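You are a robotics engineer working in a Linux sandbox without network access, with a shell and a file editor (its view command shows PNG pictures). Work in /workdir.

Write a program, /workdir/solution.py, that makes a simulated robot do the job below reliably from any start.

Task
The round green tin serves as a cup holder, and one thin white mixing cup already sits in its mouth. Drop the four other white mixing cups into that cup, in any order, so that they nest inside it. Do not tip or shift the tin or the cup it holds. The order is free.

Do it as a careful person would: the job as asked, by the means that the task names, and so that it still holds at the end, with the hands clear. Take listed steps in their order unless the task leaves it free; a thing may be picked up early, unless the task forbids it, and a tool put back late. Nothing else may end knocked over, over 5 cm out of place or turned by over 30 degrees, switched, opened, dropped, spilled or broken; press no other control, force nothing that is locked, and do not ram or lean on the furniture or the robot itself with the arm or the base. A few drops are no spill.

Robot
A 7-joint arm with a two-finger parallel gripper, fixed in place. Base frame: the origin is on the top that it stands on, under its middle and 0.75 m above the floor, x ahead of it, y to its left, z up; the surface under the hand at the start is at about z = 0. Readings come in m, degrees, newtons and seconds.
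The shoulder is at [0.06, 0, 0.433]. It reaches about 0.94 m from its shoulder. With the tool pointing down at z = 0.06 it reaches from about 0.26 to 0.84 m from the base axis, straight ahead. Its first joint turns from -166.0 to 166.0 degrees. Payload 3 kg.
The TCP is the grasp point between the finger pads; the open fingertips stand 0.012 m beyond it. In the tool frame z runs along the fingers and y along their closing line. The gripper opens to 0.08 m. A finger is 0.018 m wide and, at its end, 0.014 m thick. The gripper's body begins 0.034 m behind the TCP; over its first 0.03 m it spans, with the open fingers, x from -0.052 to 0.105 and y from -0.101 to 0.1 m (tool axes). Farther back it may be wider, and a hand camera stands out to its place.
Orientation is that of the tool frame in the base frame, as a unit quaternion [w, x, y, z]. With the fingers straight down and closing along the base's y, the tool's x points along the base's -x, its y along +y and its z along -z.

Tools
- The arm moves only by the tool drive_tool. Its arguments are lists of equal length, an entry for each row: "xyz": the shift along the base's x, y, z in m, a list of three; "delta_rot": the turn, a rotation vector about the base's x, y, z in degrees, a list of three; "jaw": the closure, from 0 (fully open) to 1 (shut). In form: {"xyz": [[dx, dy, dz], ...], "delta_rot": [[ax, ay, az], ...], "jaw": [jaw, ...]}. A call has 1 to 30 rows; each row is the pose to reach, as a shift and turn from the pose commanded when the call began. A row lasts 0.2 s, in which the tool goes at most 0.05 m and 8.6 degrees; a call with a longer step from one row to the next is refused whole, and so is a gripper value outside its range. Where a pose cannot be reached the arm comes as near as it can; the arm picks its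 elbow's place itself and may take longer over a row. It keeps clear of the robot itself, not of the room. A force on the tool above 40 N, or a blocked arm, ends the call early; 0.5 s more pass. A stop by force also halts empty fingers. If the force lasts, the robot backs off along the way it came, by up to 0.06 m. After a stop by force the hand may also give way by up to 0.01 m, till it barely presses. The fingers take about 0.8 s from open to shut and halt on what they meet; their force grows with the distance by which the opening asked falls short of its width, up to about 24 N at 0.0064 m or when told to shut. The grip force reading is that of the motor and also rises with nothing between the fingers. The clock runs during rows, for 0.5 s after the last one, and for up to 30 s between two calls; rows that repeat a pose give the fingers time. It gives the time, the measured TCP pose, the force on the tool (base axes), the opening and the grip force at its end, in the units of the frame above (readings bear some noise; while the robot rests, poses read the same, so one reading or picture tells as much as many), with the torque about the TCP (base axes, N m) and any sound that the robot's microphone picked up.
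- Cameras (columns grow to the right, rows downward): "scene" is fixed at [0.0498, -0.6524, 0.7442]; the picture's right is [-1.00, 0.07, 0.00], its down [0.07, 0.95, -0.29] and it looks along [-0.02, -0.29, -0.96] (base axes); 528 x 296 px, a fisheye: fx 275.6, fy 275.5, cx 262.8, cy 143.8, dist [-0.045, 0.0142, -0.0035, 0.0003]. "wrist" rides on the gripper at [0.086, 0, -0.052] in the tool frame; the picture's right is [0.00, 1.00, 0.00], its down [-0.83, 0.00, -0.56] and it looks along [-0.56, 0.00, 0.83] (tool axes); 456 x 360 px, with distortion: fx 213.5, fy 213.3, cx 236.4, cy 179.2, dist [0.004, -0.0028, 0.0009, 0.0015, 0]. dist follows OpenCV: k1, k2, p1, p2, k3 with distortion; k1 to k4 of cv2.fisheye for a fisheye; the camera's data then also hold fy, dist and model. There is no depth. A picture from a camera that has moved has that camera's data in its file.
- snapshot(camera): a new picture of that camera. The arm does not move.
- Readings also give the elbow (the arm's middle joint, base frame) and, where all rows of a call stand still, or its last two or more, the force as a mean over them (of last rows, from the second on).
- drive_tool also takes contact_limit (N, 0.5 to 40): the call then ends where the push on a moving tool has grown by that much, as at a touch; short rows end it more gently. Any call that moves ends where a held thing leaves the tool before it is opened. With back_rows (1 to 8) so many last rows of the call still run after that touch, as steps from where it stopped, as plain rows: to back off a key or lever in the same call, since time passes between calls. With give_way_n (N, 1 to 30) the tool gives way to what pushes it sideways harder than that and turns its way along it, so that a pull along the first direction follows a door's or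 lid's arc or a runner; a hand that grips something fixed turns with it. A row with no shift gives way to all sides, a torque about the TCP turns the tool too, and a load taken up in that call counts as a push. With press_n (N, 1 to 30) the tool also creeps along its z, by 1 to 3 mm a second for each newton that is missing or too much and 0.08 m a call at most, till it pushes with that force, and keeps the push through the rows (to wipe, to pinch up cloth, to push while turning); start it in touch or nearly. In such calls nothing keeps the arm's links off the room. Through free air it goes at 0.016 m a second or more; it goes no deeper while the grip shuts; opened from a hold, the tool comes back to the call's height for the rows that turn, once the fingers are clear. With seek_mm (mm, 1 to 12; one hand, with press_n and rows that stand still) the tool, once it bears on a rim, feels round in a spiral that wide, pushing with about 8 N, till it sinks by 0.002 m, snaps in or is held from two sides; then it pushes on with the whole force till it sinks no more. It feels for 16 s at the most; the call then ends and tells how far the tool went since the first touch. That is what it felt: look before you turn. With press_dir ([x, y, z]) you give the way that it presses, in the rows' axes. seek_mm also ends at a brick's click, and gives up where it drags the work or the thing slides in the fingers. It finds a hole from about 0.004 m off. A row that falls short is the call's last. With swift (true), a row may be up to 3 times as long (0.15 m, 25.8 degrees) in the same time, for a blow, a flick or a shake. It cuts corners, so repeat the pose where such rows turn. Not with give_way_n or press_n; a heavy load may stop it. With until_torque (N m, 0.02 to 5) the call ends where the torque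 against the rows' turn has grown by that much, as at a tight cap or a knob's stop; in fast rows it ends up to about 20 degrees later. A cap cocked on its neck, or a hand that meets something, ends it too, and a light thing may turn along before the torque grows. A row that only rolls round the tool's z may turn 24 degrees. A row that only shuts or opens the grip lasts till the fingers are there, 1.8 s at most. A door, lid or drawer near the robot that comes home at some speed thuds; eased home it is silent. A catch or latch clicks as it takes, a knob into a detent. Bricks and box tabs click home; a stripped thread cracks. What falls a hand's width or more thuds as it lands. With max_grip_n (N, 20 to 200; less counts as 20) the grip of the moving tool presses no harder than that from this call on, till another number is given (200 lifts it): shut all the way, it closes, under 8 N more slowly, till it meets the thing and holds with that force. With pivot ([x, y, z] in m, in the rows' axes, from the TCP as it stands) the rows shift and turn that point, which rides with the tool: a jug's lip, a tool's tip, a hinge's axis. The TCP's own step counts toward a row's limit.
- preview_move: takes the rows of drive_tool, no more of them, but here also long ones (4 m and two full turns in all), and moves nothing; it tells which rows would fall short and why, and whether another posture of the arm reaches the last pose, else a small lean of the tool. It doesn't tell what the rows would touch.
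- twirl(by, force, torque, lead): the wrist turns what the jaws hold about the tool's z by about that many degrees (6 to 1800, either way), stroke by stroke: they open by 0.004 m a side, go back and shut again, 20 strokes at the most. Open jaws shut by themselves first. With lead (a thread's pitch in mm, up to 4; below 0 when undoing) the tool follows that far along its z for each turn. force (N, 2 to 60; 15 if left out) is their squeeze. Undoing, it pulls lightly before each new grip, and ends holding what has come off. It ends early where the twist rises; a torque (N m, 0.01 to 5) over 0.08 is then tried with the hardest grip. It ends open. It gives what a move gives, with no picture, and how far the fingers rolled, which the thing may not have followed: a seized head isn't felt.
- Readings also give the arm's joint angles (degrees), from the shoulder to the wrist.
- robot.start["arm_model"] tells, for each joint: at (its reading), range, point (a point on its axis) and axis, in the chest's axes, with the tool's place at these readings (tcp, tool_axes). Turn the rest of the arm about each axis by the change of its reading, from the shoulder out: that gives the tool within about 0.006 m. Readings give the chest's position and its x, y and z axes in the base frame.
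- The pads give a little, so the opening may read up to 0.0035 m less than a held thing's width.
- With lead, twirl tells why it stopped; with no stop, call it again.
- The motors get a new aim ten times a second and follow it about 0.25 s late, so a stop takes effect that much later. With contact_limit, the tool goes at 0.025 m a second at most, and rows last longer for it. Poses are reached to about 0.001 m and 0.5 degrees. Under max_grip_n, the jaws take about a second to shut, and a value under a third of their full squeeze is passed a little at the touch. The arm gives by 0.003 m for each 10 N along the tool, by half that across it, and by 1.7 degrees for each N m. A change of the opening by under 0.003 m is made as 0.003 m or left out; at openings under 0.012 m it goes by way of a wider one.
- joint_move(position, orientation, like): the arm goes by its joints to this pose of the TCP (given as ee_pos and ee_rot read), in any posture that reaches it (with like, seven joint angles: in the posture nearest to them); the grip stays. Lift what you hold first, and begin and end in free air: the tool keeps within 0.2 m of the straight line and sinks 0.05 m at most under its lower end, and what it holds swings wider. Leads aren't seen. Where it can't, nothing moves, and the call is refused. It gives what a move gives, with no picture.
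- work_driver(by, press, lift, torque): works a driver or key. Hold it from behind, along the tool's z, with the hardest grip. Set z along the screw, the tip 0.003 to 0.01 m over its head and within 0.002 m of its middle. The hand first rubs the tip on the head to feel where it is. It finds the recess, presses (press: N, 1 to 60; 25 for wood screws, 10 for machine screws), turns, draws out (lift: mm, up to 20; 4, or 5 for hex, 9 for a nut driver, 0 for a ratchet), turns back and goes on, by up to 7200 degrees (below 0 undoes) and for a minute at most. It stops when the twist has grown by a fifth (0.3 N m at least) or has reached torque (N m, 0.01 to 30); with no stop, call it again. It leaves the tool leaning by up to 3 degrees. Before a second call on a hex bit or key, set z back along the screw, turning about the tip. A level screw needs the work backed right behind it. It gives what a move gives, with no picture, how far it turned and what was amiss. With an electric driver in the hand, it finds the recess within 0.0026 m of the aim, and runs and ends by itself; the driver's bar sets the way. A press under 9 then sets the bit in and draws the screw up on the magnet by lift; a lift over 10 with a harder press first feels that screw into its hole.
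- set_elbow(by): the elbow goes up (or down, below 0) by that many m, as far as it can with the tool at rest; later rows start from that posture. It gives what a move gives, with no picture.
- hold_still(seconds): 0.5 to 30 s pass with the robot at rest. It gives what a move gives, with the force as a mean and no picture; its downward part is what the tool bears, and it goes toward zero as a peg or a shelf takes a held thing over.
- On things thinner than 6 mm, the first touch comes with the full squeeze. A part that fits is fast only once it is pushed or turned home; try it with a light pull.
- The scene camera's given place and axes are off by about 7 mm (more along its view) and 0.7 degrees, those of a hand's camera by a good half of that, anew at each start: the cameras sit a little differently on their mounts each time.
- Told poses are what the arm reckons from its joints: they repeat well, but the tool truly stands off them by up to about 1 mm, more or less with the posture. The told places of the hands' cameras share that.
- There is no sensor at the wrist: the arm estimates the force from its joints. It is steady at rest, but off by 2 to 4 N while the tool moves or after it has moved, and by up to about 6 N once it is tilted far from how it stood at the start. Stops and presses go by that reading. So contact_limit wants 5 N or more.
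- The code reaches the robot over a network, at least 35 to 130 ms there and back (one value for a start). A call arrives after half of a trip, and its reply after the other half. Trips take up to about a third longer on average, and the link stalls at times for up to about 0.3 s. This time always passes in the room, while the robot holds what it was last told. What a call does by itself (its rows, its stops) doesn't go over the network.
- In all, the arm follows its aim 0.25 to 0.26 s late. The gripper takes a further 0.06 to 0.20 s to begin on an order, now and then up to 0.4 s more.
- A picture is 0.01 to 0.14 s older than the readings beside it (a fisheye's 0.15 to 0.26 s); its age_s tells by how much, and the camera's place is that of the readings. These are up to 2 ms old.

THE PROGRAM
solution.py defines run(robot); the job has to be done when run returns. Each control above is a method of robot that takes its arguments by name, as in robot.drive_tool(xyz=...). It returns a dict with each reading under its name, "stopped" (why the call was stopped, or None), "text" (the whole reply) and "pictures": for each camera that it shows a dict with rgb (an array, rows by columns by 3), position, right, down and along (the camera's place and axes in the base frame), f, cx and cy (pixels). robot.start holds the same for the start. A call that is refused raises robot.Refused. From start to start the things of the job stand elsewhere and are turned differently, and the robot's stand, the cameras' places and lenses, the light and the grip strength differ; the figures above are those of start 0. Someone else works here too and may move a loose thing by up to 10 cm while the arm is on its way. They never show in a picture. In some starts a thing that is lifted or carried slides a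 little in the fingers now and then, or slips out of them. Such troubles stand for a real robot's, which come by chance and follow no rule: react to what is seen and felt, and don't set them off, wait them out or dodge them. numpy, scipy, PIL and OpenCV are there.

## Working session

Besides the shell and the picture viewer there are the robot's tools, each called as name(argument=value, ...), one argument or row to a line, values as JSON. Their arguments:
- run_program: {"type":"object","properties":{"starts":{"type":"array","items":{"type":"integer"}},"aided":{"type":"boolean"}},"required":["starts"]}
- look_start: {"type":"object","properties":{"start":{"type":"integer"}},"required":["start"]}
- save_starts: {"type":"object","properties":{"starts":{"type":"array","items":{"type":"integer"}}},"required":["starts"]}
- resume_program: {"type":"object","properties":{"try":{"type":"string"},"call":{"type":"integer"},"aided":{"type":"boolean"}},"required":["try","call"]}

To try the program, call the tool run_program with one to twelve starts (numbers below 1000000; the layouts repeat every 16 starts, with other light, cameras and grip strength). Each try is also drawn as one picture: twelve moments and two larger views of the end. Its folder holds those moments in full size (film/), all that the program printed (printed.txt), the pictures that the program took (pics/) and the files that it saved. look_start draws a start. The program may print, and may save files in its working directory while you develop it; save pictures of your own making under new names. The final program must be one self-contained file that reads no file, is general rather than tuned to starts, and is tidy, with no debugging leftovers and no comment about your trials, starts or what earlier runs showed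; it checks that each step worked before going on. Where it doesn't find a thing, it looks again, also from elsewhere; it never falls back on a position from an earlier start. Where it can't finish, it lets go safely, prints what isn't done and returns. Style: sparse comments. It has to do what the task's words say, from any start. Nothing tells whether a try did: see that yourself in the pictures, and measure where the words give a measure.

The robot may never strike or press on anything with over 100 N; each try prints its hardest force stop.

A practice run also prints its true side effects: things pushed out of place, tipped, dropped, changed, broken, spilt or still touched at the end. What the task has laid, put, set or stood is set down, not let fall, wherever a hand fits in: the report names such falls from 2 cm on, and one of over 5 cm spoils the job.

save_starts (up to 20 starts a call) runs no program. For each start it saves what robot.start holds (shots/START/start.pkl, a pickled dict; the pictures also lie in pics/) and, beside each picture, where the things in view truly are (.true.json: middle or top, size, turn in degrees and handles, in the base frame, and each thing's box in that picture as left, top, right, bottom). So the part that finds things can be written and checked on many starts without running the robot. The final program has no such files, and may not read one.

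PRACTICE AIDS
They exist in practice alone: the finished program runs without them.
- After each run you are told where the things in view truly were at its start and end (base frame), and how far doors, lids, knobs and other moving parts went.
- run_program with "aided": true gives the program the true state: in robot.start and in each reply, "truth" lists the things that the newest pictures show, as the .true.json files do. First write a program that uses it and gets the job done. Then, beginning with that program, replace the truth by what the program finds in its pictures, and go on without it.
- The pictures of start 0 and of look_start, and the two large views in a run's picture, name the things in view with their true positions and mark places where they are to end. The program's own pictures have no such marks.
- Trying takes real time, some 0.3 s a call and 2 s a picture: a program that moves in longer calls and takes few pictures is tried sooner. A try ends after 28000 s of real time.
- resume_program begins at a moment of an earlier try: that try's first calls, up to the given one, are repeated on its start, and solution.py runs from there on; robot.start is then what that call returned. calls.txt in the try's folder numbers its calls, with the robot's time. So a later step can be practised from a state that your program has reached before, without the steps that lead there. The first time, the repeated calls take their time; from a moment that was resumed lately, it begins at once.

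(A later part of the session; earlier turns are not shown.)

```bash
cd /workdir && sed -n 1,520p solution.py
```

```text
"""Nest four mixing cups in the cup that sits in the green tin.

The wrist camera finds the cups by their edges. Each cup is pinched by its wall,
measured in the hand, lowered into the stack and let go just above its seat.
"""
import contextlib
import itertools
from collections import namedtuple

import cv2
import numpy as np
from scipy.optimize import least_squares
from scipy.spatial.transform import Rotation

# Sizes in m, angles in degrees. A cup's place is the middle of its rim.
RIM_R, FOOT_R, CUP_H, WALL_LEAN = 0.041, 0.029, 0.046, 14.5
TIN_R, TIN_H, HOLDER_Z = 0.039, 0.119, 0.140
LOOSE_CUPS = 4
Cup = namedtuple("Cup", "rim axis")

SHOULDER = np.array([0.06, 0.0, 0.433])
PLATE = np.array([[-0.21, -0.131, 0.066], [0.147, 0.222, 0.101]])
BASE_R = 0.088
OPENING = 0.08
UP = np.array([0.0, 0.0, 1.0])
DOWN = np.diag([-1.0, 1.0, -1.0])


def unit(v):
    return v / np.maximum(np.linalg.norm(v, axis=-1, keepdims=True), 1e-12)


def turn(vector):
    return Rotation.from_rotvec(np.array(vector, float), degrees=True).as_matrix()


def turn_of(matrix):
    return Rotation.from_matrix(matrix).as_rotvec(degrees=True)


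def heading(degrees):
    a = np.radians(degrees)
    return np.stack([np.cos(a), np.sin(a), 0 * a], -1)


def angle(a, b):
    return np.degrees(np.arccos(np.clip(np.dot(unit(a), unit(b)), -1, 1)))


def swing(a, b):
    """The shortest turn that takes direction a to direction b."""
    return turn(unit(np.cross(a, b)) * angle(a, b))


def gap(a, b):
    return float(np.hypot(a[0] - b[0], a[1] - b[1]))


def gap_to_line(p, a, b):
    along = (b - a)[:2]
    return gap(p, a + np.clip((p - a)[:2] @ along / (along @ along + 1e-9), 0, 1) * (b - a))


def bearing(p):
    return float(np.degrees(np.arctan2(p[1] - SHOULDER[1], p[0] - SHOULDER[0])))


def box_points(x, y, z, spacing=0.012):
    axes = [np.linspace(a, b, int(np.ceil((b - a) / spacing)) + 1) for a, b in (x, y, z)]
    points = np.stack(np.meshgrid(*axes), -1).reshape(-1, 3)
    low, high = np.array([x, y, z]).T
    return points[(np.isclose(points, low) | np.isclose(points, high)).any(1)]


def to_polar(p, R):
    """Bearing, radius, height, roll of the wrist and lean of a tool pose."""
    lean = swing(-UP, R[:, 2])
    flat = lean.T @ R @ DOWN
    b = bearing(p)
    roll = (np.degrees(np.arctan2(flat[1, 0], flat[0, 0])) - b + 135) % 360 - 135
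    return np.array([b, gap(p, SHOULDER), p[2], roll, *(turn(-b * UP) @ turn_of(lean))[:2]])


def from_polar(q):
    b, radius, z, roll, lean_x, lean_y = q
    p = np.array([*(SHOULDER + radius * heading(b))[:2], z])
    return p, turn(b * UP) @ turn([lean_x, lean_y, 0]) @ turn(roll * UP) @ DOWN


class Trouble(Exception):
    """A step did not work."""


class Arm:
    def __init__(self, robot):
        self.robot = robot
        self.reading = robot.start
        self.p, self.R = self.measured()
        self.jaw = 0.0

    def measured(self):
        w, x, y, z = self.reading["ee_rot"]
        return np.array(self.reading["ee_pos"], float), Rotation.from_quat([x, y, z, w]).as_matrix()

    def rows(self, poses):
        return dict(xyz=[(p - self.p).tolist() for p, _ in poses],
                    delta_rot=[turn_of(R @ self.R.T).tolist() for _, R in poses],
                    jaw=[self.jaw] * len(poses))

    def follow(self, poses, **options):
        """Drive through the poses; tells whether the last one was reached."""
        for i in range(0, len(poses), 21):
            part = poses[i:i + 21]
            self.reading = self.robot.drive_tool(**self.rows(part), **options)
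            self.p, self.R = part[-1]
            p, R = self.measured()
            if (self.reading["stopped"] or np.linalg.norm(p - self.p) > 0.004
                    or np.linalg.norm(turn_of(R @ self.R.T)) > 2.5):
                self.p, self.R = p, R
                return False
        return True

    @staticmethod
    def pace(pose_at, step):
        """Poses along pose_at(0..1), eased at both ends and within the limits of a row."""
        for n in itertools.count(2):
            s = np.linspace(0, 1, n + 1)
            poses = [pose_at(t) for t in 0.4 * s + 0.6 * (0.5 - 0.5 * np.cos(np.pi * s))]
            if all(np.linalg.norm(b[0] - a[0]) <= step and np.linalg.norm(turn_of(b[1] @ a[1].T)) <= 8
                   for a, b in zip(poses, poses[1:])):
                return poses[1:] + poses[-1:]

    def line(self, p, R=None, step=0.04, **options):
        p0, R0 = self.p, self.R
        spin = np.zeros(3) if R is None else turn_of(R @ R0.T)
        return self.follow(self.pace(lambda t: (p0 + t * (p - p0), turn(t * spin) @ R0), step), **options)

    def arc(self, p, R, step=0.045):
        """Go round the shoulder's axis, turning the wrist the way that its range allows."""
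        a, b = to_polar(self.p, self.R), to_polar(p, R)
        return self.follow(self.pace(lambda t: from_polar(a + t * (b - a)), step))

    def carry(self, p, R, load):
        """Turn as in an arc, while the point `load` (in tool axes) goes straight."""
        a, b = to_polar(self.p, self.R), to_polar(p, R)
        start, end = self.p + self.R @ load, p + R @ load

        def pose_at(t):
            turned = from_polar(a + t * (b - a))[1]
            return start + t * (end - start) - turned @ load, turned

        return self.follow(self.pace(pose_at, 0.03))

    def unwind(self):
        """Where the elbow has wandered aside, bring it back over the hand, high above the bench."""
        if abs(self.reading["joint angles"][2]) < 45 or not self.line(np.array([*self.p[:2], 0.38])):
            return
        x, y, z, w = Rotation.from_matrix(self.R).as_quat().tolist()
        like = [bearing(self.p), 0, 0, 150, 0, 40, -float(to_polar(self.p, self.R)[3])]
        with contextlib.suppress(self.robot.Refused):
            self.reading = self.robot.joint_move(position=self.p.tolist(), orientation=[w, x, y, z], like=like)
            self.p, self.R = self.measured()

    def grip(self, opening):
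        self.jaw = float(np.clip(1 - opening / OPENING, 0, 1))
        self.follow([(self.p, self.R)])
        return self.reading["width"]

    def can_reach(self, poses):
        halfway = from_polar((to_polar(self.p, self.R) + to_polar(*poses[0])) / 2)
        try:
            reply = self.robot.preview_move(**self.rows([halfway, *poses]))
        except self.robot.Refused:
            return False
        return "would fall short" not in reply or str(reply["would fall short"]).startswith("no")


# Circles on a cup as (radius, height over the rim).
EDGES = {"mouth": (0.0391, 0.0), "lip": (0.0411, -0.0005), "hem": (0.0402, -0.0045),
         "floor": (0.0286, -0.0452), "foot": (FOOT_R, -0.0455)}
# Whether the picture mostly gets brighter (1) or darker (-1) across an edge, going outward.
BRIGHTER = {"mouth": 1, "lip": -1, "floor": 1}
WORTH = {"mouth": 1.0, "lip": 0.7, "hem": 0.2, "floor": 1.5, "foot": 1.0, "side": 1.0}
# Scores that a fit needs: at a place where a cup is expected, anywhere, and to leave no doubt.
EXPECTED, FAINT, SURE = 0.4, 0.5, 0.6
MOUNT_SPREAD = np.array([0.004, 0.004, 0.006, 0.5, 0.5, 0.5])
ROUND = heading(np.arange(0, 360, 5.0))


def cup_axes(axis):
    x, y, z = axis
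    k = 1 / max(1 + z, 1e-9)
    return np.array([[1 - k * x * x, -k * x * y, x], [-k * x * y, 1 - k * y * y, y], [-x, -y, z]])


def cup_hull(rim, axis):
    ring = ROUND[::3] @ cup_axes(axis).T
    return np.vstack([rim + RIM_R * ring, rim - 0.005 * axis + RIM_R * ring, rim - CUP_H * axis + FOOT_R * ring])


class View:
    """A picture of the wrist camera. `mount` corrects the camera's told place and axes."""

    def __init__(self, picture, tool, opening, mount):
        self.rgb = picture["rgb"]
        self.lens = picture
        self.tool = tool
        u, _, vt = np.linalg.svd(np.column_stack([picture[k] for k in ("right", "down", "along")]))
        self.told = np.array(picture["position"], float), u @ vt
        self.set_mount(mount)
        smooth = cv2.GaussianBlur(self.rgb.astype(np.float32), (0, 0), 0.7)
        grad = np.stack([cv2.Sobel(smooth, cv2.CV_32F, *d, scale=1 / 8) for d in ((1, 0), (0, 1))])
        grey = smooth.mean(2)
        unclipped = (grey > 15) & (grey < 245)
        grain = np.percentile(np.sqrt((grad ** 2).sum(0).mean(2))[unclipped], 25) if unclipped.any() else 1.0
        shade = np.sqrt((np.percentile(grey, 85) + 20) / (smooth + 20))
        self.grad = (grad * shade / (3.5 * (grain + 0.1))).astype(np.float32)
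        self.glare = (smooth.min(2) > 246).astype(np.float32)
        self.clear = np.zeros(grey.shape, np.uint8)
        self.clear[2:-20, 2:-2] = 1
        p, R = tool
        for side in (1, -1):
            for x, y, z in (((-0.012, 0.012), (-0.002, 0.017), (-0.012, 0.015)),
                            ((-0.013, 0.013), (0.002, 0.03), (-0.04, -0.004))):
                corners = np.array(list(itertools.product(x, side * (np.array(y) + opening / 2), z)))
                self.hide(p + corners @ R.T)

    def set_mount(self, mount):
        self.p = self.told[0] + self.told[1] @ mount[:3]
        self.R = self.told[1] @ turn(mount[3:])

    def project(self, points):
        d = (points - self.p) @ self.R
        depth = np.maximum(d[..., 2], 1e-3)
        x, y = np.clip(d[..., 0] / depth, -2, 2), np.clip(d[..., 1] / depth, -2, 2)
        k1, k2, p1, p2, k3 = self.lens["dist"]
        r = x * x + y * y
        radial = 1 + r * (k1 + r * (k2 + r * k3))
        u = x * radial + 2 * p1 * x * y + p2 * (r + 2 * x * x)
        v = y * radial + 2 * p2 * x * y + p1 * (r + 2 * y * y)
        return np.stack([self.lens["f"] * u + self.lens["cx"], self.lens["fy"] * v + self.lens["cy"]], -1)

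    def outline(self, points, margin=0):
        mask = np.zeros(self.clear.shape, np.uint8)
        points = points[(points - self.p) @ self.R[:, 2] > 0.005]
        if len(points) < 3:
            return mask
        hull = cv2.convexHull(np.round(self.project(points)).astype(np.int32))
        cv2.fillConvexPoly(mask, hull, 1)
        if margin:
            cv2.polylines(mask, [hull], True, 1, 2 * margin)
        return mask

    def hide(self, points, margin=1):
        self.clear[self.outline(points, margin) > 0] = 0

    @staticmethod
    def sample(image, pixels, mode=cv2.INTER_LINEAR):
        flat = pixels.astype(np.float32).reshape(len(pixels), -1, 2)
        return cv2.remap(image, flat, None, mode).reshape(pixels.shape[:-1] + image.shape[2:])

    def sees(self, pixels):
        return self.sample(self.clear, pixels, cv2.INTER_NEAREST) > 0

    def edge_profiles(self, pixels, normals, names, steps):
        """How much of an edge (0 to 1) lies across each normal, at these steps along it."""
        at = pixels[:, None] + steps[:, None] * normals[:, None]
        gx, gy = (self.sample(g, at) for g in self.grad)
        nx, ny = normals[:, 0, None, None], normals[:, 1, None, None]
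        slope = gx * nx + gy * ny
        across = (slope ** 2).mean(-1)
        along = ((gy * nx - gx * ny) ** 2).mean(-1)
        expected = np.array([BRIGHTER.get(name, 0) for name in names])[:, None] * slope.mean(-1) >= 0
        seen = self.sees(at) * np.where(expected, 1.0, 0.5)
        return across / (across + 6 * along + 1) * seen, np.sqrt(across) * seen

    def rim_map(self, z, centre, reach, cell=0.0015):
        """For a grid of places at height z, how well a level rim there agrees with the picture."""
        n = int((reach + RIM_R) / cell) + 4
        ticks = cell * np.arange(-n, n + 1)
        grid = np.stack([*np.meshgrid(centre[0] + ticks, centre[1] + ticks), np.full((2 * n + 1,) * 2, z)], -1)
        pixels = self.project(grid)
        seen = self.sees(pixels).astype(np.float32)
        gu, gv = (self.sample(g, pixels) for g in self.grad)
        power = (gu ** 2 + gv ** 2).mean(-1)
        (uy, ux), (vy, vx) = (np.gradient(pixels[..., i].astype(np.float32)) for i in (0, 1))
        gx, gy = gu * ux[..., None] + gv * vx[..., None], gu * uy[..., None] + gv * vy[..., None]
        weight = seen * power / (power + 1) / ((gx ** 2 + gy ** 2).mean(-1) + 1e-12)
        k = int(RIM_R / cell) + 4
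        x, y = np.meshgrid(*[cell * np.arange(-k, k + 1)] * 2)
        ring = np.exp(-0.5 * ((np.hypot(x, y) - RIM_R + 0.001) / 0.0014) ** 2)
        ring /= ring.sum()
        a = 2 * np.arctan2(y, x)

        def gather(field, kernel):
            return cv2.filter2D(field.astype(np.float32), -1, kernel, borderType=cv2.BORDER_CONSTANT)

        agree = (gather(weight * (gx ** 2 - gy ** 2).mean(-1), ring * np.cos(a))
                 + gather(weight * (2 * gx * gy).mean(-1), ring * np.sin(a)))
        near = np.hypot(*np.meshgrid(ticks, ticks)) <= reach
        return grid, near * agree / np.maximum(gather(seen, ring), 0.7)

    def rim_guesses(self, z, centre, reach, count):
        grid, score = self.rim_map(z, centre, reach)
        peaks = (score >= cv2.dilate(score, np.ones((9, 9), np.uint8))) & (score > 0.2)
        order = np.argsort(-score[peaks])[:count]
        return list(grid[peaks][order])


def cup_edges(view, rim, axis, stacked):
    """Points and tangents, in the cup's own axes, of the edges that the camera can see, by name."""
    eye = (view.p - rim) @ cup_axes(axis)
    tangents = ROUND[:, [1, 0, 2]] * [-1, 1, 0]
    slope = (RIM_R - 0.0015 - FOOT_R) / CUP_H
    edges = {}
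    for name, (radius, z) in EDGES.items():
        points = radius * ROUND + z * UP
        ray = eye - points
        at_rim = np.hypot(*(points + ray * (-z / ray[:, 2:]))[:, :2].T) if eye[2] > 0.005 else np.full(len(ray), 1.0)
        facing = (unit(ray) * (ROUND - slope * UP)).sum(1)
        shown = {"mouth": np.full(len(ray), eye[2] > 0.005),
                 "lip": np.full(len(ray), eye[2] > 0.005),
                 "hem": (facing > 0.05) & (not stacked),
                 "floor": at_rim < RIM_R - 0.005,
                 "foot": (facing > 0.05) & (at_rim > RIM_R + 0.003) & (not stacked)}[name]
        edges[name] = points[shown], tangents[shown]
    lean = slope * (eye[2] + (RIM_R - 0.0015) / slope) / max(np.hypot(*eye[:2]), 1e-6)
    if abs(lean) < 0.9 and not stacked:
        out = heading(np.degrees(np.arctan2(eye[1], eye[0]) + np.array([1, -1]) * np.arccos(lean)))
        depth = np.linspace(0.016, CUP_H - 0.003, 8)[:, None, None]
        points = (RIM_R - 0.0015 - slope * depth) * out - depth * UP
        edges["side"] = points.reshape(-1, 3), np.tile(unit(slope * out + UP), (8, 1))
    return edges


def trace(view, rim, axis, stacked):
    """The visible edge points of a cup: in its own axes, as pixels, their normals and their names."""
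    edges = cup_edges(view, rim, axis, stacked)
    points, tangents = (np.vstack([e[i] for e in edges.values()]) for i in (0, 1))
    names = np.concatenate([[name] * len(e[0]) for name, e in edges.items()])
    axes = cup_axes(axis)
    pixels = view.project(rim + points @ axes.T)
    along = unit(view.project(rim + (points + 1e-4 * tangents) @ axes.T) - pixels)
    seen = view.sees(pixels) if len(pixels) else np.zeros(0, bool)
    return points[seen], pixels[seen], (along[:, ::-1] * [-1, 1])[seen], names[seen]


def fit_edges(scene, spread, widths):
    """Move a model onto the edges of its pictures.

    scene(x) lists (view, rim, axis, stacked) for the unknowns x, which start at zero and are
    expected within `spread`. `widths` are the shrinking search widths in pixels.
    """
    spread = np.diag(spread)[:, np.flatnonzero(spread)]
    x = np.zeros(spread.shape[1])
    for width in widths:
        traces = [trace(*item) for item in scene(spread @ x)]
        steps = np.linspace(-2.5, 2.5, 21) * max(width, 1.0)
        if sum(len(t[0]) for t in traces) < 12:
            break

        def offsets(x):
            return np.concatenate([((view.project(rim + points @ cup_axes(axis).T) - pixels) * normals).sum(1)
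                                   for (view, rim, axis, _), (points, pixels, normals, _)
                                   in zip(scene(spread @ x), traces)])

        found = [item[0].edge_profiles(*t[1:], steps) for item, t in zip(scene(spread @ x), traces) if len(t[0])]
        edge, contrast = (np.vstack([f[i] for f in found]) for i in (0, 1))
        pull = edge * (contrast / (contrast.max(1, keepdims=True) + 1e-9)) ** (1.0 if width < 2 else 0.3)
        slopes = np.column_stack([offsets(x + 0.01 * e) / 0.01 for e in np.eye(len(x))])
        change = np.zeros(len(x))
        for _ in range(6):
            near = pull * np.exp(-0.5 * ((steps - (slopes @ change)[:, None]) / width) ** 2)
            aim = (near @ steps) / (near.sum(1) + 1e-9)
            weight = near.max(1) / width ** 2
            change = np.linalg.solve((slopes.T * weight) @ slopes + np.eye(len(x)), (slopes.T * weight) @ aim - x)
        x += change
    scene(spread @ x)
    return spread @ x


def support(view, rim, axis, stacked):
    """How well (0 to 1) the picture shows this cup's edges, and what share of its rim is in sight."""
    _, pixels, normals, names = trace(view, rim, axis, stacked)
    share = float((names == "mouth").sum()) / len(ROUND)
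    if share < 0.2:
        return 0.0, share
    edge = view.edge_profiles(pixels, normals, names, np.array([-0.7, 0.0, 0.7]))[0].max(1)
    washed_out = view.sample(view.glare, pixels) * (1 - edge)
    weights = np.array([WORTH[name] for name in names]) * (1 - 0.7 * washed_out)
    return float(np.average(edge, weights=weights)), share


def tipped(axis, lean):
    return turn(cup_axes(axis) @ [*lean, 0]) @ axis


def fit_cup(views, rim, axis, stacked, spread, widths):
    """Fit one cup to the pictures; `spread` is for x, y, z and lean. Gives (score, rim, axis)."""
    x = fit_edges(lambda x: [(view, rim + x[:3], tipped(axis, x[3:]), stacked) for view in views],
                  [*spread, spread[3]], widths)
    rim, axis = rim + x[:3], tipped(axis, x[3:])
    scores, shares = np.array([support(view, rim, axis, stacked) for view in views]).T
    weights = shares ** 2 * (shares > 0.3) / [np.linalg.norm(rim - view.p) for view in views]
    if not weights.any():
        return 0.0, rim, axis
    return float(np.average(scores, weights=weights)) * min(1.0, 0.5 + shares.max()), rim, axis


def best(fits):
    return max(fits, key=lambda fit: fit[0], default=(0.0, None, None))


def tin_hull(rim):
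    foot = rim * [1, 1, 0] + TIN_R * ROUND
    return np.vstack([foot, foot + TIN_H * UP, rim + RIM_R * ROUND])


def shows_green(view, rim):
    """Whether green shows under this rim. The tin is glossy, so it need not from every side."""
    cup = view.outline(cup_hull(rim, UP), 3)
    body = view.rgb[(view.outline(tin_hull(rim)) & view.clear & (1 - cup)) > 0]
    if len(body) < 50 or not (cup & view.clear).any():
        return False
    r, g, b = ((body + 5.0) / (np.median(view.rgb[(cup & view.clear) > 0], 0) + 5)).T
    return ((g > 1.1 * r) & (g > 1.05 * b)).mean() > 0.1


def find_stack(view, around, reach):
    """The best (score, rim, axis) of a cup at the tin's height."""
    guesses = [guess for dz in (-0.014, 0, 0.014) for guess in view.rim_guesses(around[2] + dz, around, reach, 3)]
    fits = [fit_cup([view], guess, UP, True, (0.004, 0.004, 0.006, 0), (2, 1.4, 1, 1)) for guess in guesses]
    return best(fit for fit in fits if abs(fit[1][2] - around[2]) < 0.035 and looks_white(view, *fit[1:]))


def looks_white(view, rim, axis):
    inside = view.rgb[(view.outline(cup_hull(rim, axis)) & view.clear) > 0]
    if len(inside) < 20:
        return True
    colour = np.median(inside, 0)
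    return colour.min() > 0.12 * np.percentile(view.rgb, 90) and colour.max() < 2.6 * colour.min()


def find_cups(views, around, reach, stack):
    """Upright cups on the bench as (score, rim), the surest first."""
    guesses = []
    for view in views:
        for guess in view.rim_guesses(CUP_H, around, reach, 10 if reach > 0.2 else 5):
            if all(gap(guess, other) > 0.004 for other in guesses) and looks_white(view, guess, UP):
                guesses.append(guess)
    fits = [fit_cup(views, guess, UP, False, (0.004, 0.004, 0.002, 0), (2, 1.4, 1)) for guess in guesses]
    cups = []
    for score, rim, _ in sorted(fits, key=lambda fit: -fit[0]):
        if score > FAINT and all(gap(rim, other) > 1.75 * RIM_R for other in [stack] + [cup[1] for cup in cups]):
            cups.append((score, np.array([*rim[:2], CUP_H])))
    return cups


def find_held(view, seated):
    """The best (score, rim, axis) of a cup in the fingers, in tool axes.

    Its wall stays between the pads, but from where it was `seated` it may have slid and turned there.
    """
    p, R = view.tool
    pad = 0.006 * UP

    def fit(slide, pitch):
        def pose(x):
            about = turn(x[3:]) @ turn([0, pitch, 0])
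            return p + R @ (pad + about @ (seated.rim - pad) + slide * UP + x[:3]), R @ about @ seated.axis

        rim, axis = pose(fit_edges(lambda x: [(view, *pose(x), False)],
                                   (0.0004, 0.0003, 0.001, 0.8, 2, 0.8), (6, 4, 3, 2, 1.4, 1, 1)))
        return support(view, rim, axis, False)[0], R.T @ (rim - p), R.T @ axis

    fits = [fit(slide, pitch) for slide in (0, 0.003) for pitch in (-5, 0, 5)]
    if best(fits)[0] < SURE:
        fits += [fit(slide, pitch) for slide in (0, 0.004, 0.008) for pitch in range(-45, 46, 6)]
    return best(fits)


def calibrate(views, apparent, stack):
    """The camera's mount and the stack's place, from where the stack appears in several pictures."""
    seen = [(rim - view.p) @ view.R for view, rim in zip(views, apparent)]

    def misses(x):
        for view in views:
            view.set_mount(x[:6] * MOUNT_SPREAD)
        rim = stack + 0.01 * np.array([*x[6:], 0])
        errors = [((rim - view.p) @ view.R - at) / [0.0007, 0.0007, 0.002] for view, at in zip(views, seen)]
        return np.concatenate([*errors, x[:6]])

    solution = least_squares(misses, np.zeros(8))
    if np.abs(solution.fun).max() > 5:
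        return None
    return refine(views, solution.x[:6] * MOUNT_SPREAD, stack + 0.01 * np.array([*solution.x[6:], 0]), [])


def refine(views, mount, stack, cups):
    """Fit the camera's mount, the stack and the cups to all pictures at once."""
    def scene(x):
        for view in views:
            view.set_mount(mount + x[:6])
        places = [rim + [*shift, 0] for rim, shift in zip([stack] + cups, x[6:].reshape(-1, 2))]
        return [(view, rim, UP, i == 0) for view in views for i, rim in enumerate(places)]

    x = fit_edges(scene, [*(0.3 * MOUNT_SPREAD)] + [0.002] * 2 * (1 + len(cups)), (2, 1.4, 1, 1, 1))
    return mount + x[:6], stack + [*x[6:8], 0]


class Clutter:
    """How high other things may stand, carved from pictures in which bare bench or floor shows."""
    CELL, REACH = 0.01, 1.15

    def __init__(self, views, stack):
        ticks = np.arange(-self.REACH, self.REACH, self.CELL)
        ground = np.stack([*np.meshgrid(ticks, ticks, indexing="ij"), np.zeros((len(ticks),) * 2)], -1)
        masks = [self.bare(view, stack) for view in views]
        standing = np.ones(ground.shape[:2], bool)
        self.height = np.zeros(ground.shape[:2], np.float32)
```

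```bash
cd /workdir && sed -n 520,1000p solution.py
```

```text
        self.height = np.zeros(ground.shape[:2], np.float32)
        for z in np.arange(0.0, 0.17, 0.015):
            seen = np.zeros_like(standing)
            for view, bare in zip(views, masks):
                pixels = view.project(ground + z * UP)
                visible = view.sees(pixels)
                standing &= ~(visible & (view.sample(bare, pixels, cv2.INTER_NEAREST) > 0))
                seen |= visible
            standing &= seen | (z > 0)
            self.height[standing] = z + 0.01
        self.height = cv2.dilate(self.height, np.ones((3, 3), np.uint8))

    @staticmethod
    def bare(view, stack):
        def disc(size):
            return cv2.getStructuringElement(cv2.MORPH_ELLIPSE, (size, size))

        colour = cv2.GaussianBlur(view.rgb, (0, 0), 1.5).astype(float) + 5
        grey = colour.mean(2)
        bright = grey >= np.percentile(grey, 80)
        tint = colour / np.median(colour[bright], 0)
        bench = (tint.mean(2) > 0.4) & (tint.max(2) < 1.3 * tint.min(2))
        smooth = np.hypot(*np.gradient(grey)) < 1.5
        floor = cv2.morphologyEx((smooth & ~bench).astype(np.uint8), cv2.MORPH_OPEN, disc(35))
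        other = ~bench & (cv2.dilate(floor, disc(7)) == 0) & (view.outline(tin_hull(stack), 3) == 0)
        other = cv2.morphologyEx(other.astype(np.uint8), cv2.MORPH_OPEN, disc(7))
        return 1 - cv2.morphologyEx(other, cv2.MORPH_CLOSE, disc(15))

    def clearance(self, points):
        i, j = np.clip(np.round((points[:, :2] + self.REACH) / self.CELL).astype(int), 0, len(self.height) - 1).T
        over = self.height[i, j] > 0
        return float((points[:, 2] - self.height[i, j])[over].min(initial=1.0))


HAND = np.vstack([box_points((-0.045, 0.034), (-0.101, 0.101), (-0.11, -0.034)),
                  box_points((-0.052, 0.105), (-0.025, 0.025), (-0.09, -0.034)),
                  box_points((-0.06, 0.06), (-0.06, 0.06), (-0.24, -0.11), 0.02),
                  box_points((-0.009, 0.009), (-0.034, 0.034), (-0.034, 0.012))])
FINGERTIPS = np.array([[0.009, 0, 0.012], [-0.009, 0, 0.012]])
PINCH_DEPTH = 0.0095
PINCH_OPENING = 0.034
TRAVEL_Z = 0.245


def plate_offset(points):
    return points - np.clip(points, *PLATE)


def clearances(points, posts):
    """Least distances of points from the robot's plate, its base and posts (x, y, top) of a cup's width."""
    from_plate = np.linalg.norm(plate_offset(points), axis=1).min()
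    from_base = np.hypot(*(points[points[:, 2] > PLATE[1, 2]] - SHOULDER)[:, :2].T).min(initial=1.0) - BASE_R
    from_posts = 1.0
    for post in posts:
        side = np.hypot(*(points[:, :2] - post[:2]).T) - RIM_R
        above = points[:, 2] - post[2]
        outside = np.hypot(np.maximum(side, 0), np.maximum(above, 0))
        from_posts = min(from_posts, np.where(outside > 0, outside, np.maximum(side, above)).min())
    return from_plate, from_base, from_posts


def posture(p, R):
    """How far the arm must stretch, and how much its wrist bends, with the elbow up."""
    hub = p - 0.2104 * R[:, 2]
    out = forearm = heading(bearing(hub))
    for _ in range(4):
        wrist = hub - 0.088 * unit(forearm - R[:, 2] * (forearm @ R[:, 2]))
        stretch = np.linalg.norm(wrist - SHOULDER)
        along = unit(wrist - SHOULDER)
        dip = np.arccos(np.clip((stretch ** 2 + 0.3928 ** 2 - 0.3266 ** 2) / (2 * stretch * 0.3928), -1, 1))
        forearm = along * np.cos(dip) - unit(UP - along * along[2]) * np.sin(dip)
    return stretch, angle(forearm, R[:, 2]) * (1 if (hub - wrist) @ out > 0 else -1)


def excess(amount, scale):
    return (max(0, amount) / scale) ** 2


class Pinch:
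    """A way to take a cup by its wall: from which side, and how the hand is turned.

    `pitch` turns the hand in the wall's plane; `lean` tips it outward, and the cup follows as the fingers shut.
    """

    def __init__(self, rim, side, flip, pitch, lean):
        out = heading(side)
        tangent = np.cross(UP, out)
        wall = turn(WALL_LEAN * tangent)
        z, y = wall @ -UP, flip * wall @ out
        seated = turn(pitch * y) @ np.column_stack([np.cross(y, z), y, z])
        self.R = turn(lean * tangent) @ seated
        offset = (RIM_R - 0.002) * out + (PINCH_DEPTH - (FINGERTIPS @ seated.T @ z).max()) * z
        self.held = Cup(seated.T @ -offset, seated.T @ UP)
        self.rim, self.p = rim, rim + offset
        self.cost = abs(pitch) / 20 + lean / 10 + excess(abs(pitch) - 20, 20) + excess(lean - 14, 7)
        self.top = None
        self.free = self.way_out()

    @property
    def near(self):
        return self.p - 0.03 * self.R[:, 2]

    def follow(self, rim):
        self.p, self.rim = self.p + rim - self.rim, rim

    def way_out(self):
        """The first shift with the cup: just off the bench, and out from under the plate."""
        away = unit(plate_offset(self.p) * [1, 1, 0])
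        for shift in np.arange(0, 0.1, 0.005):
            if np.hypot(*plate_offset(self.rim + shift * away)[:2]) > RIM_R + 0.012:
                break
        return shift * away + (0.002 if shift > 0.015 else 0.012) * UP

    def judge(self, posts, clutter):
        """Add the costs of posture and tight room; tells whether the pinch is worth asking the arm about."""
        roll = to_polar(self.p, self.R)[3]
        stretch, bend = posture(self.p, self.R)
        if not -80 < roll < 185 or stretch > 0.722:
            return False
        hand = self.p + HAND @ self.R.T
        from_plate, from_base, from_posts = clearances(hand, posts)
        room = min(from_plate, from_base, from_posts, hand[:, 2].min())
        self.cost += (abs(roll - 20) / 150 + excess(0.035 - room, 0.012) + excess(0.012 - room, 0.004)
                      + excess(stretch - 0.69, 0.012) + excess(25 - bend, 12)
                      + min(5, max(0, 0.02 - clutter.clearance(hand)) / 0.02))
        return min(from_posts, hand[:, 2].min()) > 0.003 and from_plate > 0 and from_base > -0.02

    def choose_way_up(self, posts, goal):
        """The point at travel height through which the hand comes and goes, near the cup's way to its goal."""
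        load = np.vstack([HAND, cup_hull(*self.held)]) @ self.R.T
        start = self.p + self.free
        least = np.inf
        for shift in [0 * UP] + [r * heading(a) for r in (0.03, 0.06, 0.1, 0.14) for a in range(0, 360, 30)]:
            top = np.array([*(start + shift)[:2], max(TRAVEL_Z, start[2] + 0.03)])
            stretch, bend = posture(top, self.R)
            room = np.min([clearances(start + t * (top - start) + load, posts) for t in (0.1, 0.25, 0.4, 0.55, 0.7)])
            astray = gap_to_line(top + self.R @ self.held.rim, self.rim, goal)
            cost = (np.linalg.norm(shift) / 0.1 + excess(0.02 - room, 0.008) + excess(0.26 - stretch, 0.015)
                    + excess(25 - bend, 12) + excess(stretch - 0.62, 0.03) + excess(astray - 0.015, 0.025))
            if cost < least:
                least, self.top = cost, top
        self.cost += 0.5 * least


def rank_pinches(rim, goal, posts, clutter):
    ways = itertools.product(range(0, 360, 15), (1, -1), (0, -20, 20, -35, 35, -50, 50), (0, 7, 14, 21))
    pinches = [pinch for pinch in (Pinch(rim, *way) for way in ways) if pinch.judge(posts, clutter)]
    pinches.sort(key=lambda pinch: pinch.cost)
    for i in range(0, min(len(pinches), 144), 12):
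        batch = pinches[i:i + 12]
        for pinch in batch:
            pinch.choose_way_up(posts, goal)
        yield from sorted(batch, key=lambda pinch: pinch.cost)


# Poses as (radius, height, roll, lean_x, lean_y), at any bearing.
SEARCH_POSE = (0.34, 0.36, 0, 0, 8)
NEAR_POSE, MIDDLE_POSE, FAR_POSE = (0.33, 0.31, 0, 0, 25), (0.48, 0.32, 0, 0, 12), (0.66, 0.26, 0, 0, 0)
UNDER_PLATE_POSE = (0.30, 0.25, 150, 0, 0)
# Rounds of looks for loose cups as (bearing from the tin, poses).
SURVEY = ((0, (NEAR_POSE, MIDDLE_POSE, FAR_POSE)), (0, (UNDER_PLATE_POSE,)),
          (28, (NEAR_POSE, MIDDLE_POSE)), (-28, (MIDDLE_POSE, NEAR_POSE)))
# Looks at the stack as (distance, roll, lean).
STACK_LOOKS = ((0.24, -55, 10), (0.17, 10, 0), (0.22, 110, 0))
CAMERA, CAMERA_AXIS = np.array([0.086, 0, -0.052]), np.array([-0.56, 0, 0.83])
RELEASE_OPENING = 0.022
ENTRY_HEIGHT = 0.033


def aim(target, distance, roll, lean):
    R = from_polar([bearing(target), 0, 0, roll, 0, 0])[1] @ turn([0, lean, 0])
    return target - R @ (CAMERA + distance * CAMERA_AXIS), R


class Job:
    def __init__(self, robot):
        self.robot, self.arm = robot, Arm(robot)
        self.mount = np.zeros(6)
        self.stack = None
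        self.stack_views = []
        self.cups = []
        self.misses = []
        self.clutter = None
        self.held = None
        self.pinch = None
        self.nested = 0

    def look(self):
        reply = self.robot.snapshot(camera="wrist")
        return View(reply["pictures"]["wrist"], self.arm.measured(), self.arm.reading["width"], self.mount)

    def look_at_bench(self):
        view = self.look()
        view.hide(tin_hull(self.stack), 2)
        view.hide(box_points(*PLATE.T))
        return view

    def travel(self, p, R):
        if not self.arm.arc(p, R) and self.arm.reading["stopped"] and not self.arm.arc(p, R, step=0.02):
            raise Trouble("the arm's way is blocked")

    def rise(self, top=None):
        """Go up to travel height, straight or to the point `top`, also after a stop on the way."""
        arm = self.arm
        if top is None:
            top = np.array([*arm.p[:2], max(arm.p[2], TRAVEL_Z)])
        if not any(arm.line(top, step=step) for step in (0.03, 0.015)) and arm.p[2] < TRAVEL_Z - 0.02:
            raise Trouble("the arm's way up is blocked")

    def look_from(self, p, R):
        self.travel(p, R)
        view = self.look()
        if self.held:
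            self.hide_held(view)
        return view

    def hide_held(self, view):
        p, R = view.tool
        view.hide(cup_hull(p + R @ self.held.rim, R @ self.held.axis), 3)

    def stack_candidates(self, middle, offsets, height):
        """Look round the robot, first to the side where the bench is, for a cup's rim at this height."""
        side = 1
        for offset in offsets:
            b = float(np.clip(middle + side * offset, -160, 160))
            view = self.look_from(*from_polar([b, *SEARCH_POSE]))
            if not offset:
                left, right = np.array_split(view.rgb, 2, axis=1)
                side = 1 if right.mean() > left.mean() else -1
            score, rim, _ = find_stack(view, SHOULDER * [1, 1, 0] + 0.42 * heading(b) + height * UP, 0.24)
            if score > FAINT:
                yield view.p + (rim - view.p) * (height - view.p[2]) / (rim[2] - view.p[2])

    def find_tin(self):
        """Find the tin with its cup, and use it to find how the camera sits on the hand."""
        for guess in self.stack_candidates(bearing(self.arm.p), (0, 35, -35, 0, 18, -18, 52, -52), HOLDER_Z):
            views, rims = [], []
            for pose in STACK_LOOKS:
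                views.append(self.look_from(*aim(guess, *pose)))
                score, rim, _ = find_stack(views[-1], guess, 0.05)
                if score < FAINT:
                    break
                rims.append(rim)
            if len(rims) == len(STACK_LOOKS) and any(map(shows_green, views, rims)):
                found = calibrate(views, rims, guess)
                if found:
                    self.mount, self.stack = found
                    self.stack_views = views
                    return
        raise Trouble("the tin with its cup was not found")

    def measure_top(self, guess):
        """The (score, rim, axis) of the stack's top cup near this place, from two sides."""
        views = [self.look_from(*aim(guess, *pose)) for pose in STACK_LOOKS[1:]]
        starts = [guess + dz * UP for dz in np.arange(-0.006, 0.013, 0.003)]
        fit = best(fit_cup(views, rim, UP, True, (0.0015, 0.0015, 0.003, 2), (2, 1.4, 1, 1)) for rim in starts)
        if fit[0] < SURE:
            starts = [find_stack(view, guess, 0.05)[1] for view in views]
            fit = best([fit] + [fit_cup(views, rim, UP, True, (0.004, 0.004, 0.006, 8), (4, 3, 2, 1.4, 1, 1))
                                for rim in starts if rim is not None])
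        return fit

    def find_top(self):
        """The stack's top cup; where it is not at its place, it is looked for."""
        elsewhere = self.stack_candidates(bearing(self.stack), (0, 18, -18, 35, -35), self.stack[2])
        for guess in itertools.chain([self.stack], elsewhere):
            score, *top = self.measure_top(guess)
            if score > FAINT:
                return Cup(*top)
        raise Trouble("the top of the stack is not to be seen")

    def misses_at(self, rim):
        return sum(gap(rim, miss) < 0.015 for miss in self.misses)

    def survey(self):
        """Find the loose cups; look farther round while some are missing."""
        views, found = [], []
        middle, wanted = bearing(self.stack), LOOSE_CUPS - self.nested
        for offset, poses in SURVEY:
            for pose in poses:
                self.travel(*from_polar([middle + offset, *pose]))
                views.append(self.look_at_bench())
            found = find_cups(views, SHOULDER * [1, 1, 0] + 0.5 * heading(middle), 0.5, self.stack)
            found = [rim for score, rim in found if self.misses_at(rim) < (6 if score > SURE else 2)]
            if len(found) >= wanted:
                break
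        self.cups = found[:wanted]
        if self.stack_views and self.cups:
            self.mount, self.stack = refine(self.stack_views + views, self.mount, self.stack, self.cups)
            self.stack_views = []
        self.clutter = Clutter(views, self.stack)

    def plan_pinch(self):
        """The best pinch that the arm can reach; one that has failed twice is passed over."""
        for rim in sorted(self.cups, key=lambda cup: (self.misses_at(cup) // 2, gap(cup, self.stack))):
            posts = [self.stack] + [cup for cup in self.cups if cup is not rim]
            pinches = rank_pinches(rim, self.stack, posts, self.clutter)
            reachable = (pinch for pinch in pinches
                         if self.arm.can_reach([(p, pinch.R) for p in (pinch.top, pinch.near, pinch.p)]))
            tried = list(itertools.islice(reachable, 1 + 3 * (self.misses_at(rim) // 2)))
            if tried:
                return tried[-1]
        raise Trouble("no cup is in reach" if self.cups else "no loose cup was found")

    def confirm(self, rim):
        """The cup's exact place, or None if it or a neighbour is not where it was."""
        view = self.look_at_bench()
        score, seen, _ = fit_cup([view], rim, UP, False, (0.004, 0.004, 0.001, 0), (4, 3, 2, 1.4, 1, 1))
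        strangers = [cup for sure, cup in find_cups([view], rim, 0.15, self.stack)
                     if sure > SURE and all(gap(cup, known) > 0.02 for known in self.cups + self.misses)]
        if score > EXPECTED and gap(seen, rim) < 0.012 and not strangers:
            return np.array([*seen[:2], CUP_H])
        return None

    def check_hold(self, view):
        score, *held = find_held(view, self.pinch.held)
        self.held = Cup(*held) if score > EXPECTED else None
        return self.held is not None

    def hold_depth(self):
        """How far the fingertips reach under the held cup's rim."""
        return ((self.held.rim - FINGERTIPS) @ self.held.axis).max()

    def approach(self, pinch):
        """Bring the open fingers round the cup's wall, looking twice on the way; tells whether they are there."""
        arm = self.arm
        self.travel(pinch.top, pinch.R)
        for share, care in ((0.4, {}), (0, {"contact_limit": 10})):
            there = arm.line(pinch.near + share * (pinch.top - pinch.near), pinch.R, **care)
            rim = self.confirm(pinch.rim) if there else None
            if rim is None:
                return False
            pinch.follow(rim)
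        if arm.line(pinch.near) and arm.line(pinch.p, contact_limit=8):
            return True
        arm.line(pinch.near)
        return False

    def pick(self):
        """Take a cup by its wall and lift it to travel height; tells whether it is in the hand."""
        arm = self.arm
        arm.grip(PINCH_OPENING)
        pinch = self.pinch = self.plan_pinch()
        planned = pinch.rim
        if self.approach(pinch):
            arm.grip(0)
            self.held = pinch.held
            lifted = arm.line(pinch.p + pinch.free, step=0.015, contact_limit=10)
            if not (lifted and self.check_hold(self.look()) and self.hold_depth() > 0.003):
                self.let_go(PINCH_OPENING)
        self.rise(pinch.top)
        self.cups = [cup for cup in self.cups if cup is not planned]
        if not self.held:
            self.misses.append(planned)
        return self.held is not None

    def let_go(self, opening):
        self.arm.grip(opening)
        self.held = None
        self.arm.line(self.arm.p - 0.035 * self.arm.R[:, 2])

    def release_pose(self, stack):
        """Where the held cup hangs upright in the stack, with the fingertips just clear of its rim."""
        rim, axis = self.held
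        R = from_polar([bearing(stack), 0, 0, 0, 0, 0])[1]
        R = swing(R @ axis, UP) @ R
        return stack + max(0.018, self.hold_depth() + 0.0065) * UP - R @ rim, R

    def sight(self):
        """Measure the held cup and the stack in one picture. Gives the release pose, or None if either is gone."""
        view = self.look()
        if not self.check_hold(view):
            return None
        self.hide_held(view)
        if support(view, self.stack, UP, True)[1] < 0.35:
            return self.release_pose(self.stack)
        score, rim, _ = fit_cup([view], self.stack, UP, True, (0.002, 0.002, 0.0005, 0), (2, 1.4, 1, 1))
        if score < EXPECTED or gap(rim, self.stack) > 0.005:
            return None
        return self.release_pose((rim + self.stack) / 2)

    def lower(self):
        """Line the held cup up with the stack and lower it in; tells whether it got there."""
        arm = self.arm
        pose = self.sight()
        for _ in range(4):
            if pose is None:
                break
            p, R = pose
            arm.line(p + ENTRY_HEIGHT * UP, R)
            pose = self.sight()
            if pose and gap(pose[0], p) < 0.0025 and angle(R @ self.held.axis, UP) < 4:
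                return arm.line(pose[0] + ENTRY_HEIGHT * UP, pose[1]) and arm.line(pose[0], contact_limit=6)
        return False

    def place(self):
        """Bring the held cup into the stack and let go, unless it is lost on the way."""
        arm = self.arm
        for _ in range(4):
            p, R = self.release_pose(self.stack)
            arm.carry(np.array([*p[:2], TRAVEL_Z + 0.01]), R, self.held.rim)
            arrived = gap(arm.p, p) < 0.005
            if arrived and self.lower():
                self.let_go(RELEASE_OPENING)
            self.rise()
            if not (self.held and self.check_hold(self.look())):
                return
            if arrived:
                self.stack[:2] = self.find_top().rim[:2]
        raise Trouble("the cup could not be lined up with the stack")

    def check_stack(self):
        """Count one more cup, if the stack has grown by a step and is level."""
        self.arm.jaw = 0.0
        rim, axis = self.find_top()
        rise = rim[2] - self.stack[2]
        if rise > 0.019 or angle(axis, UP) > 8:
            raise Trouble("the top cup sits crooked")
        if gap(rim, self.stack) > 0.003:
            self.stack[:2] = rim[:2]
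        if rise < 0.0025:
            return False
        self.stack[2] = rim[2]
        self.nested += 1
        return True

    def work(self):
        self.find_tin()
        for _ in range(20):
            self.arm.unwind()
            if not self.cups:
                self.survey()
            picked = self.pick()
            if picked:
                self.place()
            if not (picked and self.check_stack()):
                self.arm.grip(OPENING)
                self.cups = []
            if self.nested == LOOSE_CUPS:
                return
        raise Trouble("too many tries failed")

    def stand_clear(self):
        """Put back a cup that is still in the hand, and take the hand away."""
        arm, pinch = self.arm, self.pinch
        self.rise()
        if self.held:
            arm.carry(pinch.top, pinch.R, self.held.rim)
            arm.line(pinch.p + pinch.free * [1, 1, 0] + 0.002 * UP, pinch.R, contact_limit=8)
            self.let_go(PINCH_OPENING)
            self.rise(pinch.top)
        arm.arc(*from_polar([bearing(arm.p), *SEARCH_POSE]))


def run(robot):
    job = Job(robot)
    try:
        job.work()
        print("Done: all four cups are nested in the tin's cup.")
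    except (Trouble, robot.Refused) as trouble:
        print(f"Not done: {LOOSE_CUPS - job.nested} of the {LOOSE_CUPS} cups are not nested; {trouble}.")
    try:
        job.stand_clear()
    except (Trouble, robot.Refused) as trouble:
        job.arm.grip(PINCH_OPENING)
        print(f"The hand is open, but not out of the way; {trouble}.")
```

```bash
cd /workdir && python - <<'E'
import ast,re
s=open('solution.py').read()
t=ast.parse(s)
names=set()
for n in ast.walk(t):
    if isinstance(n,(ast.FunctionDef,ast.ClassDef)): names.add(n.name)
    if isinstance(n,ast.Name) and isinstance(n.ctx,ast.Store): names.add(n.id)
    if isinstance(n,ast.Attribute) and isinstance(n.ctx,ast.Store): names.add(n.attr)
    if isinstance(n,ast.arg): names.add(n.arg)
print([n for n in names if len(re.findall(r'\b'+re.escape(n)+r'\b',s))<2])
E
cp solution.py final_v1.py
```

```text
['run']
```

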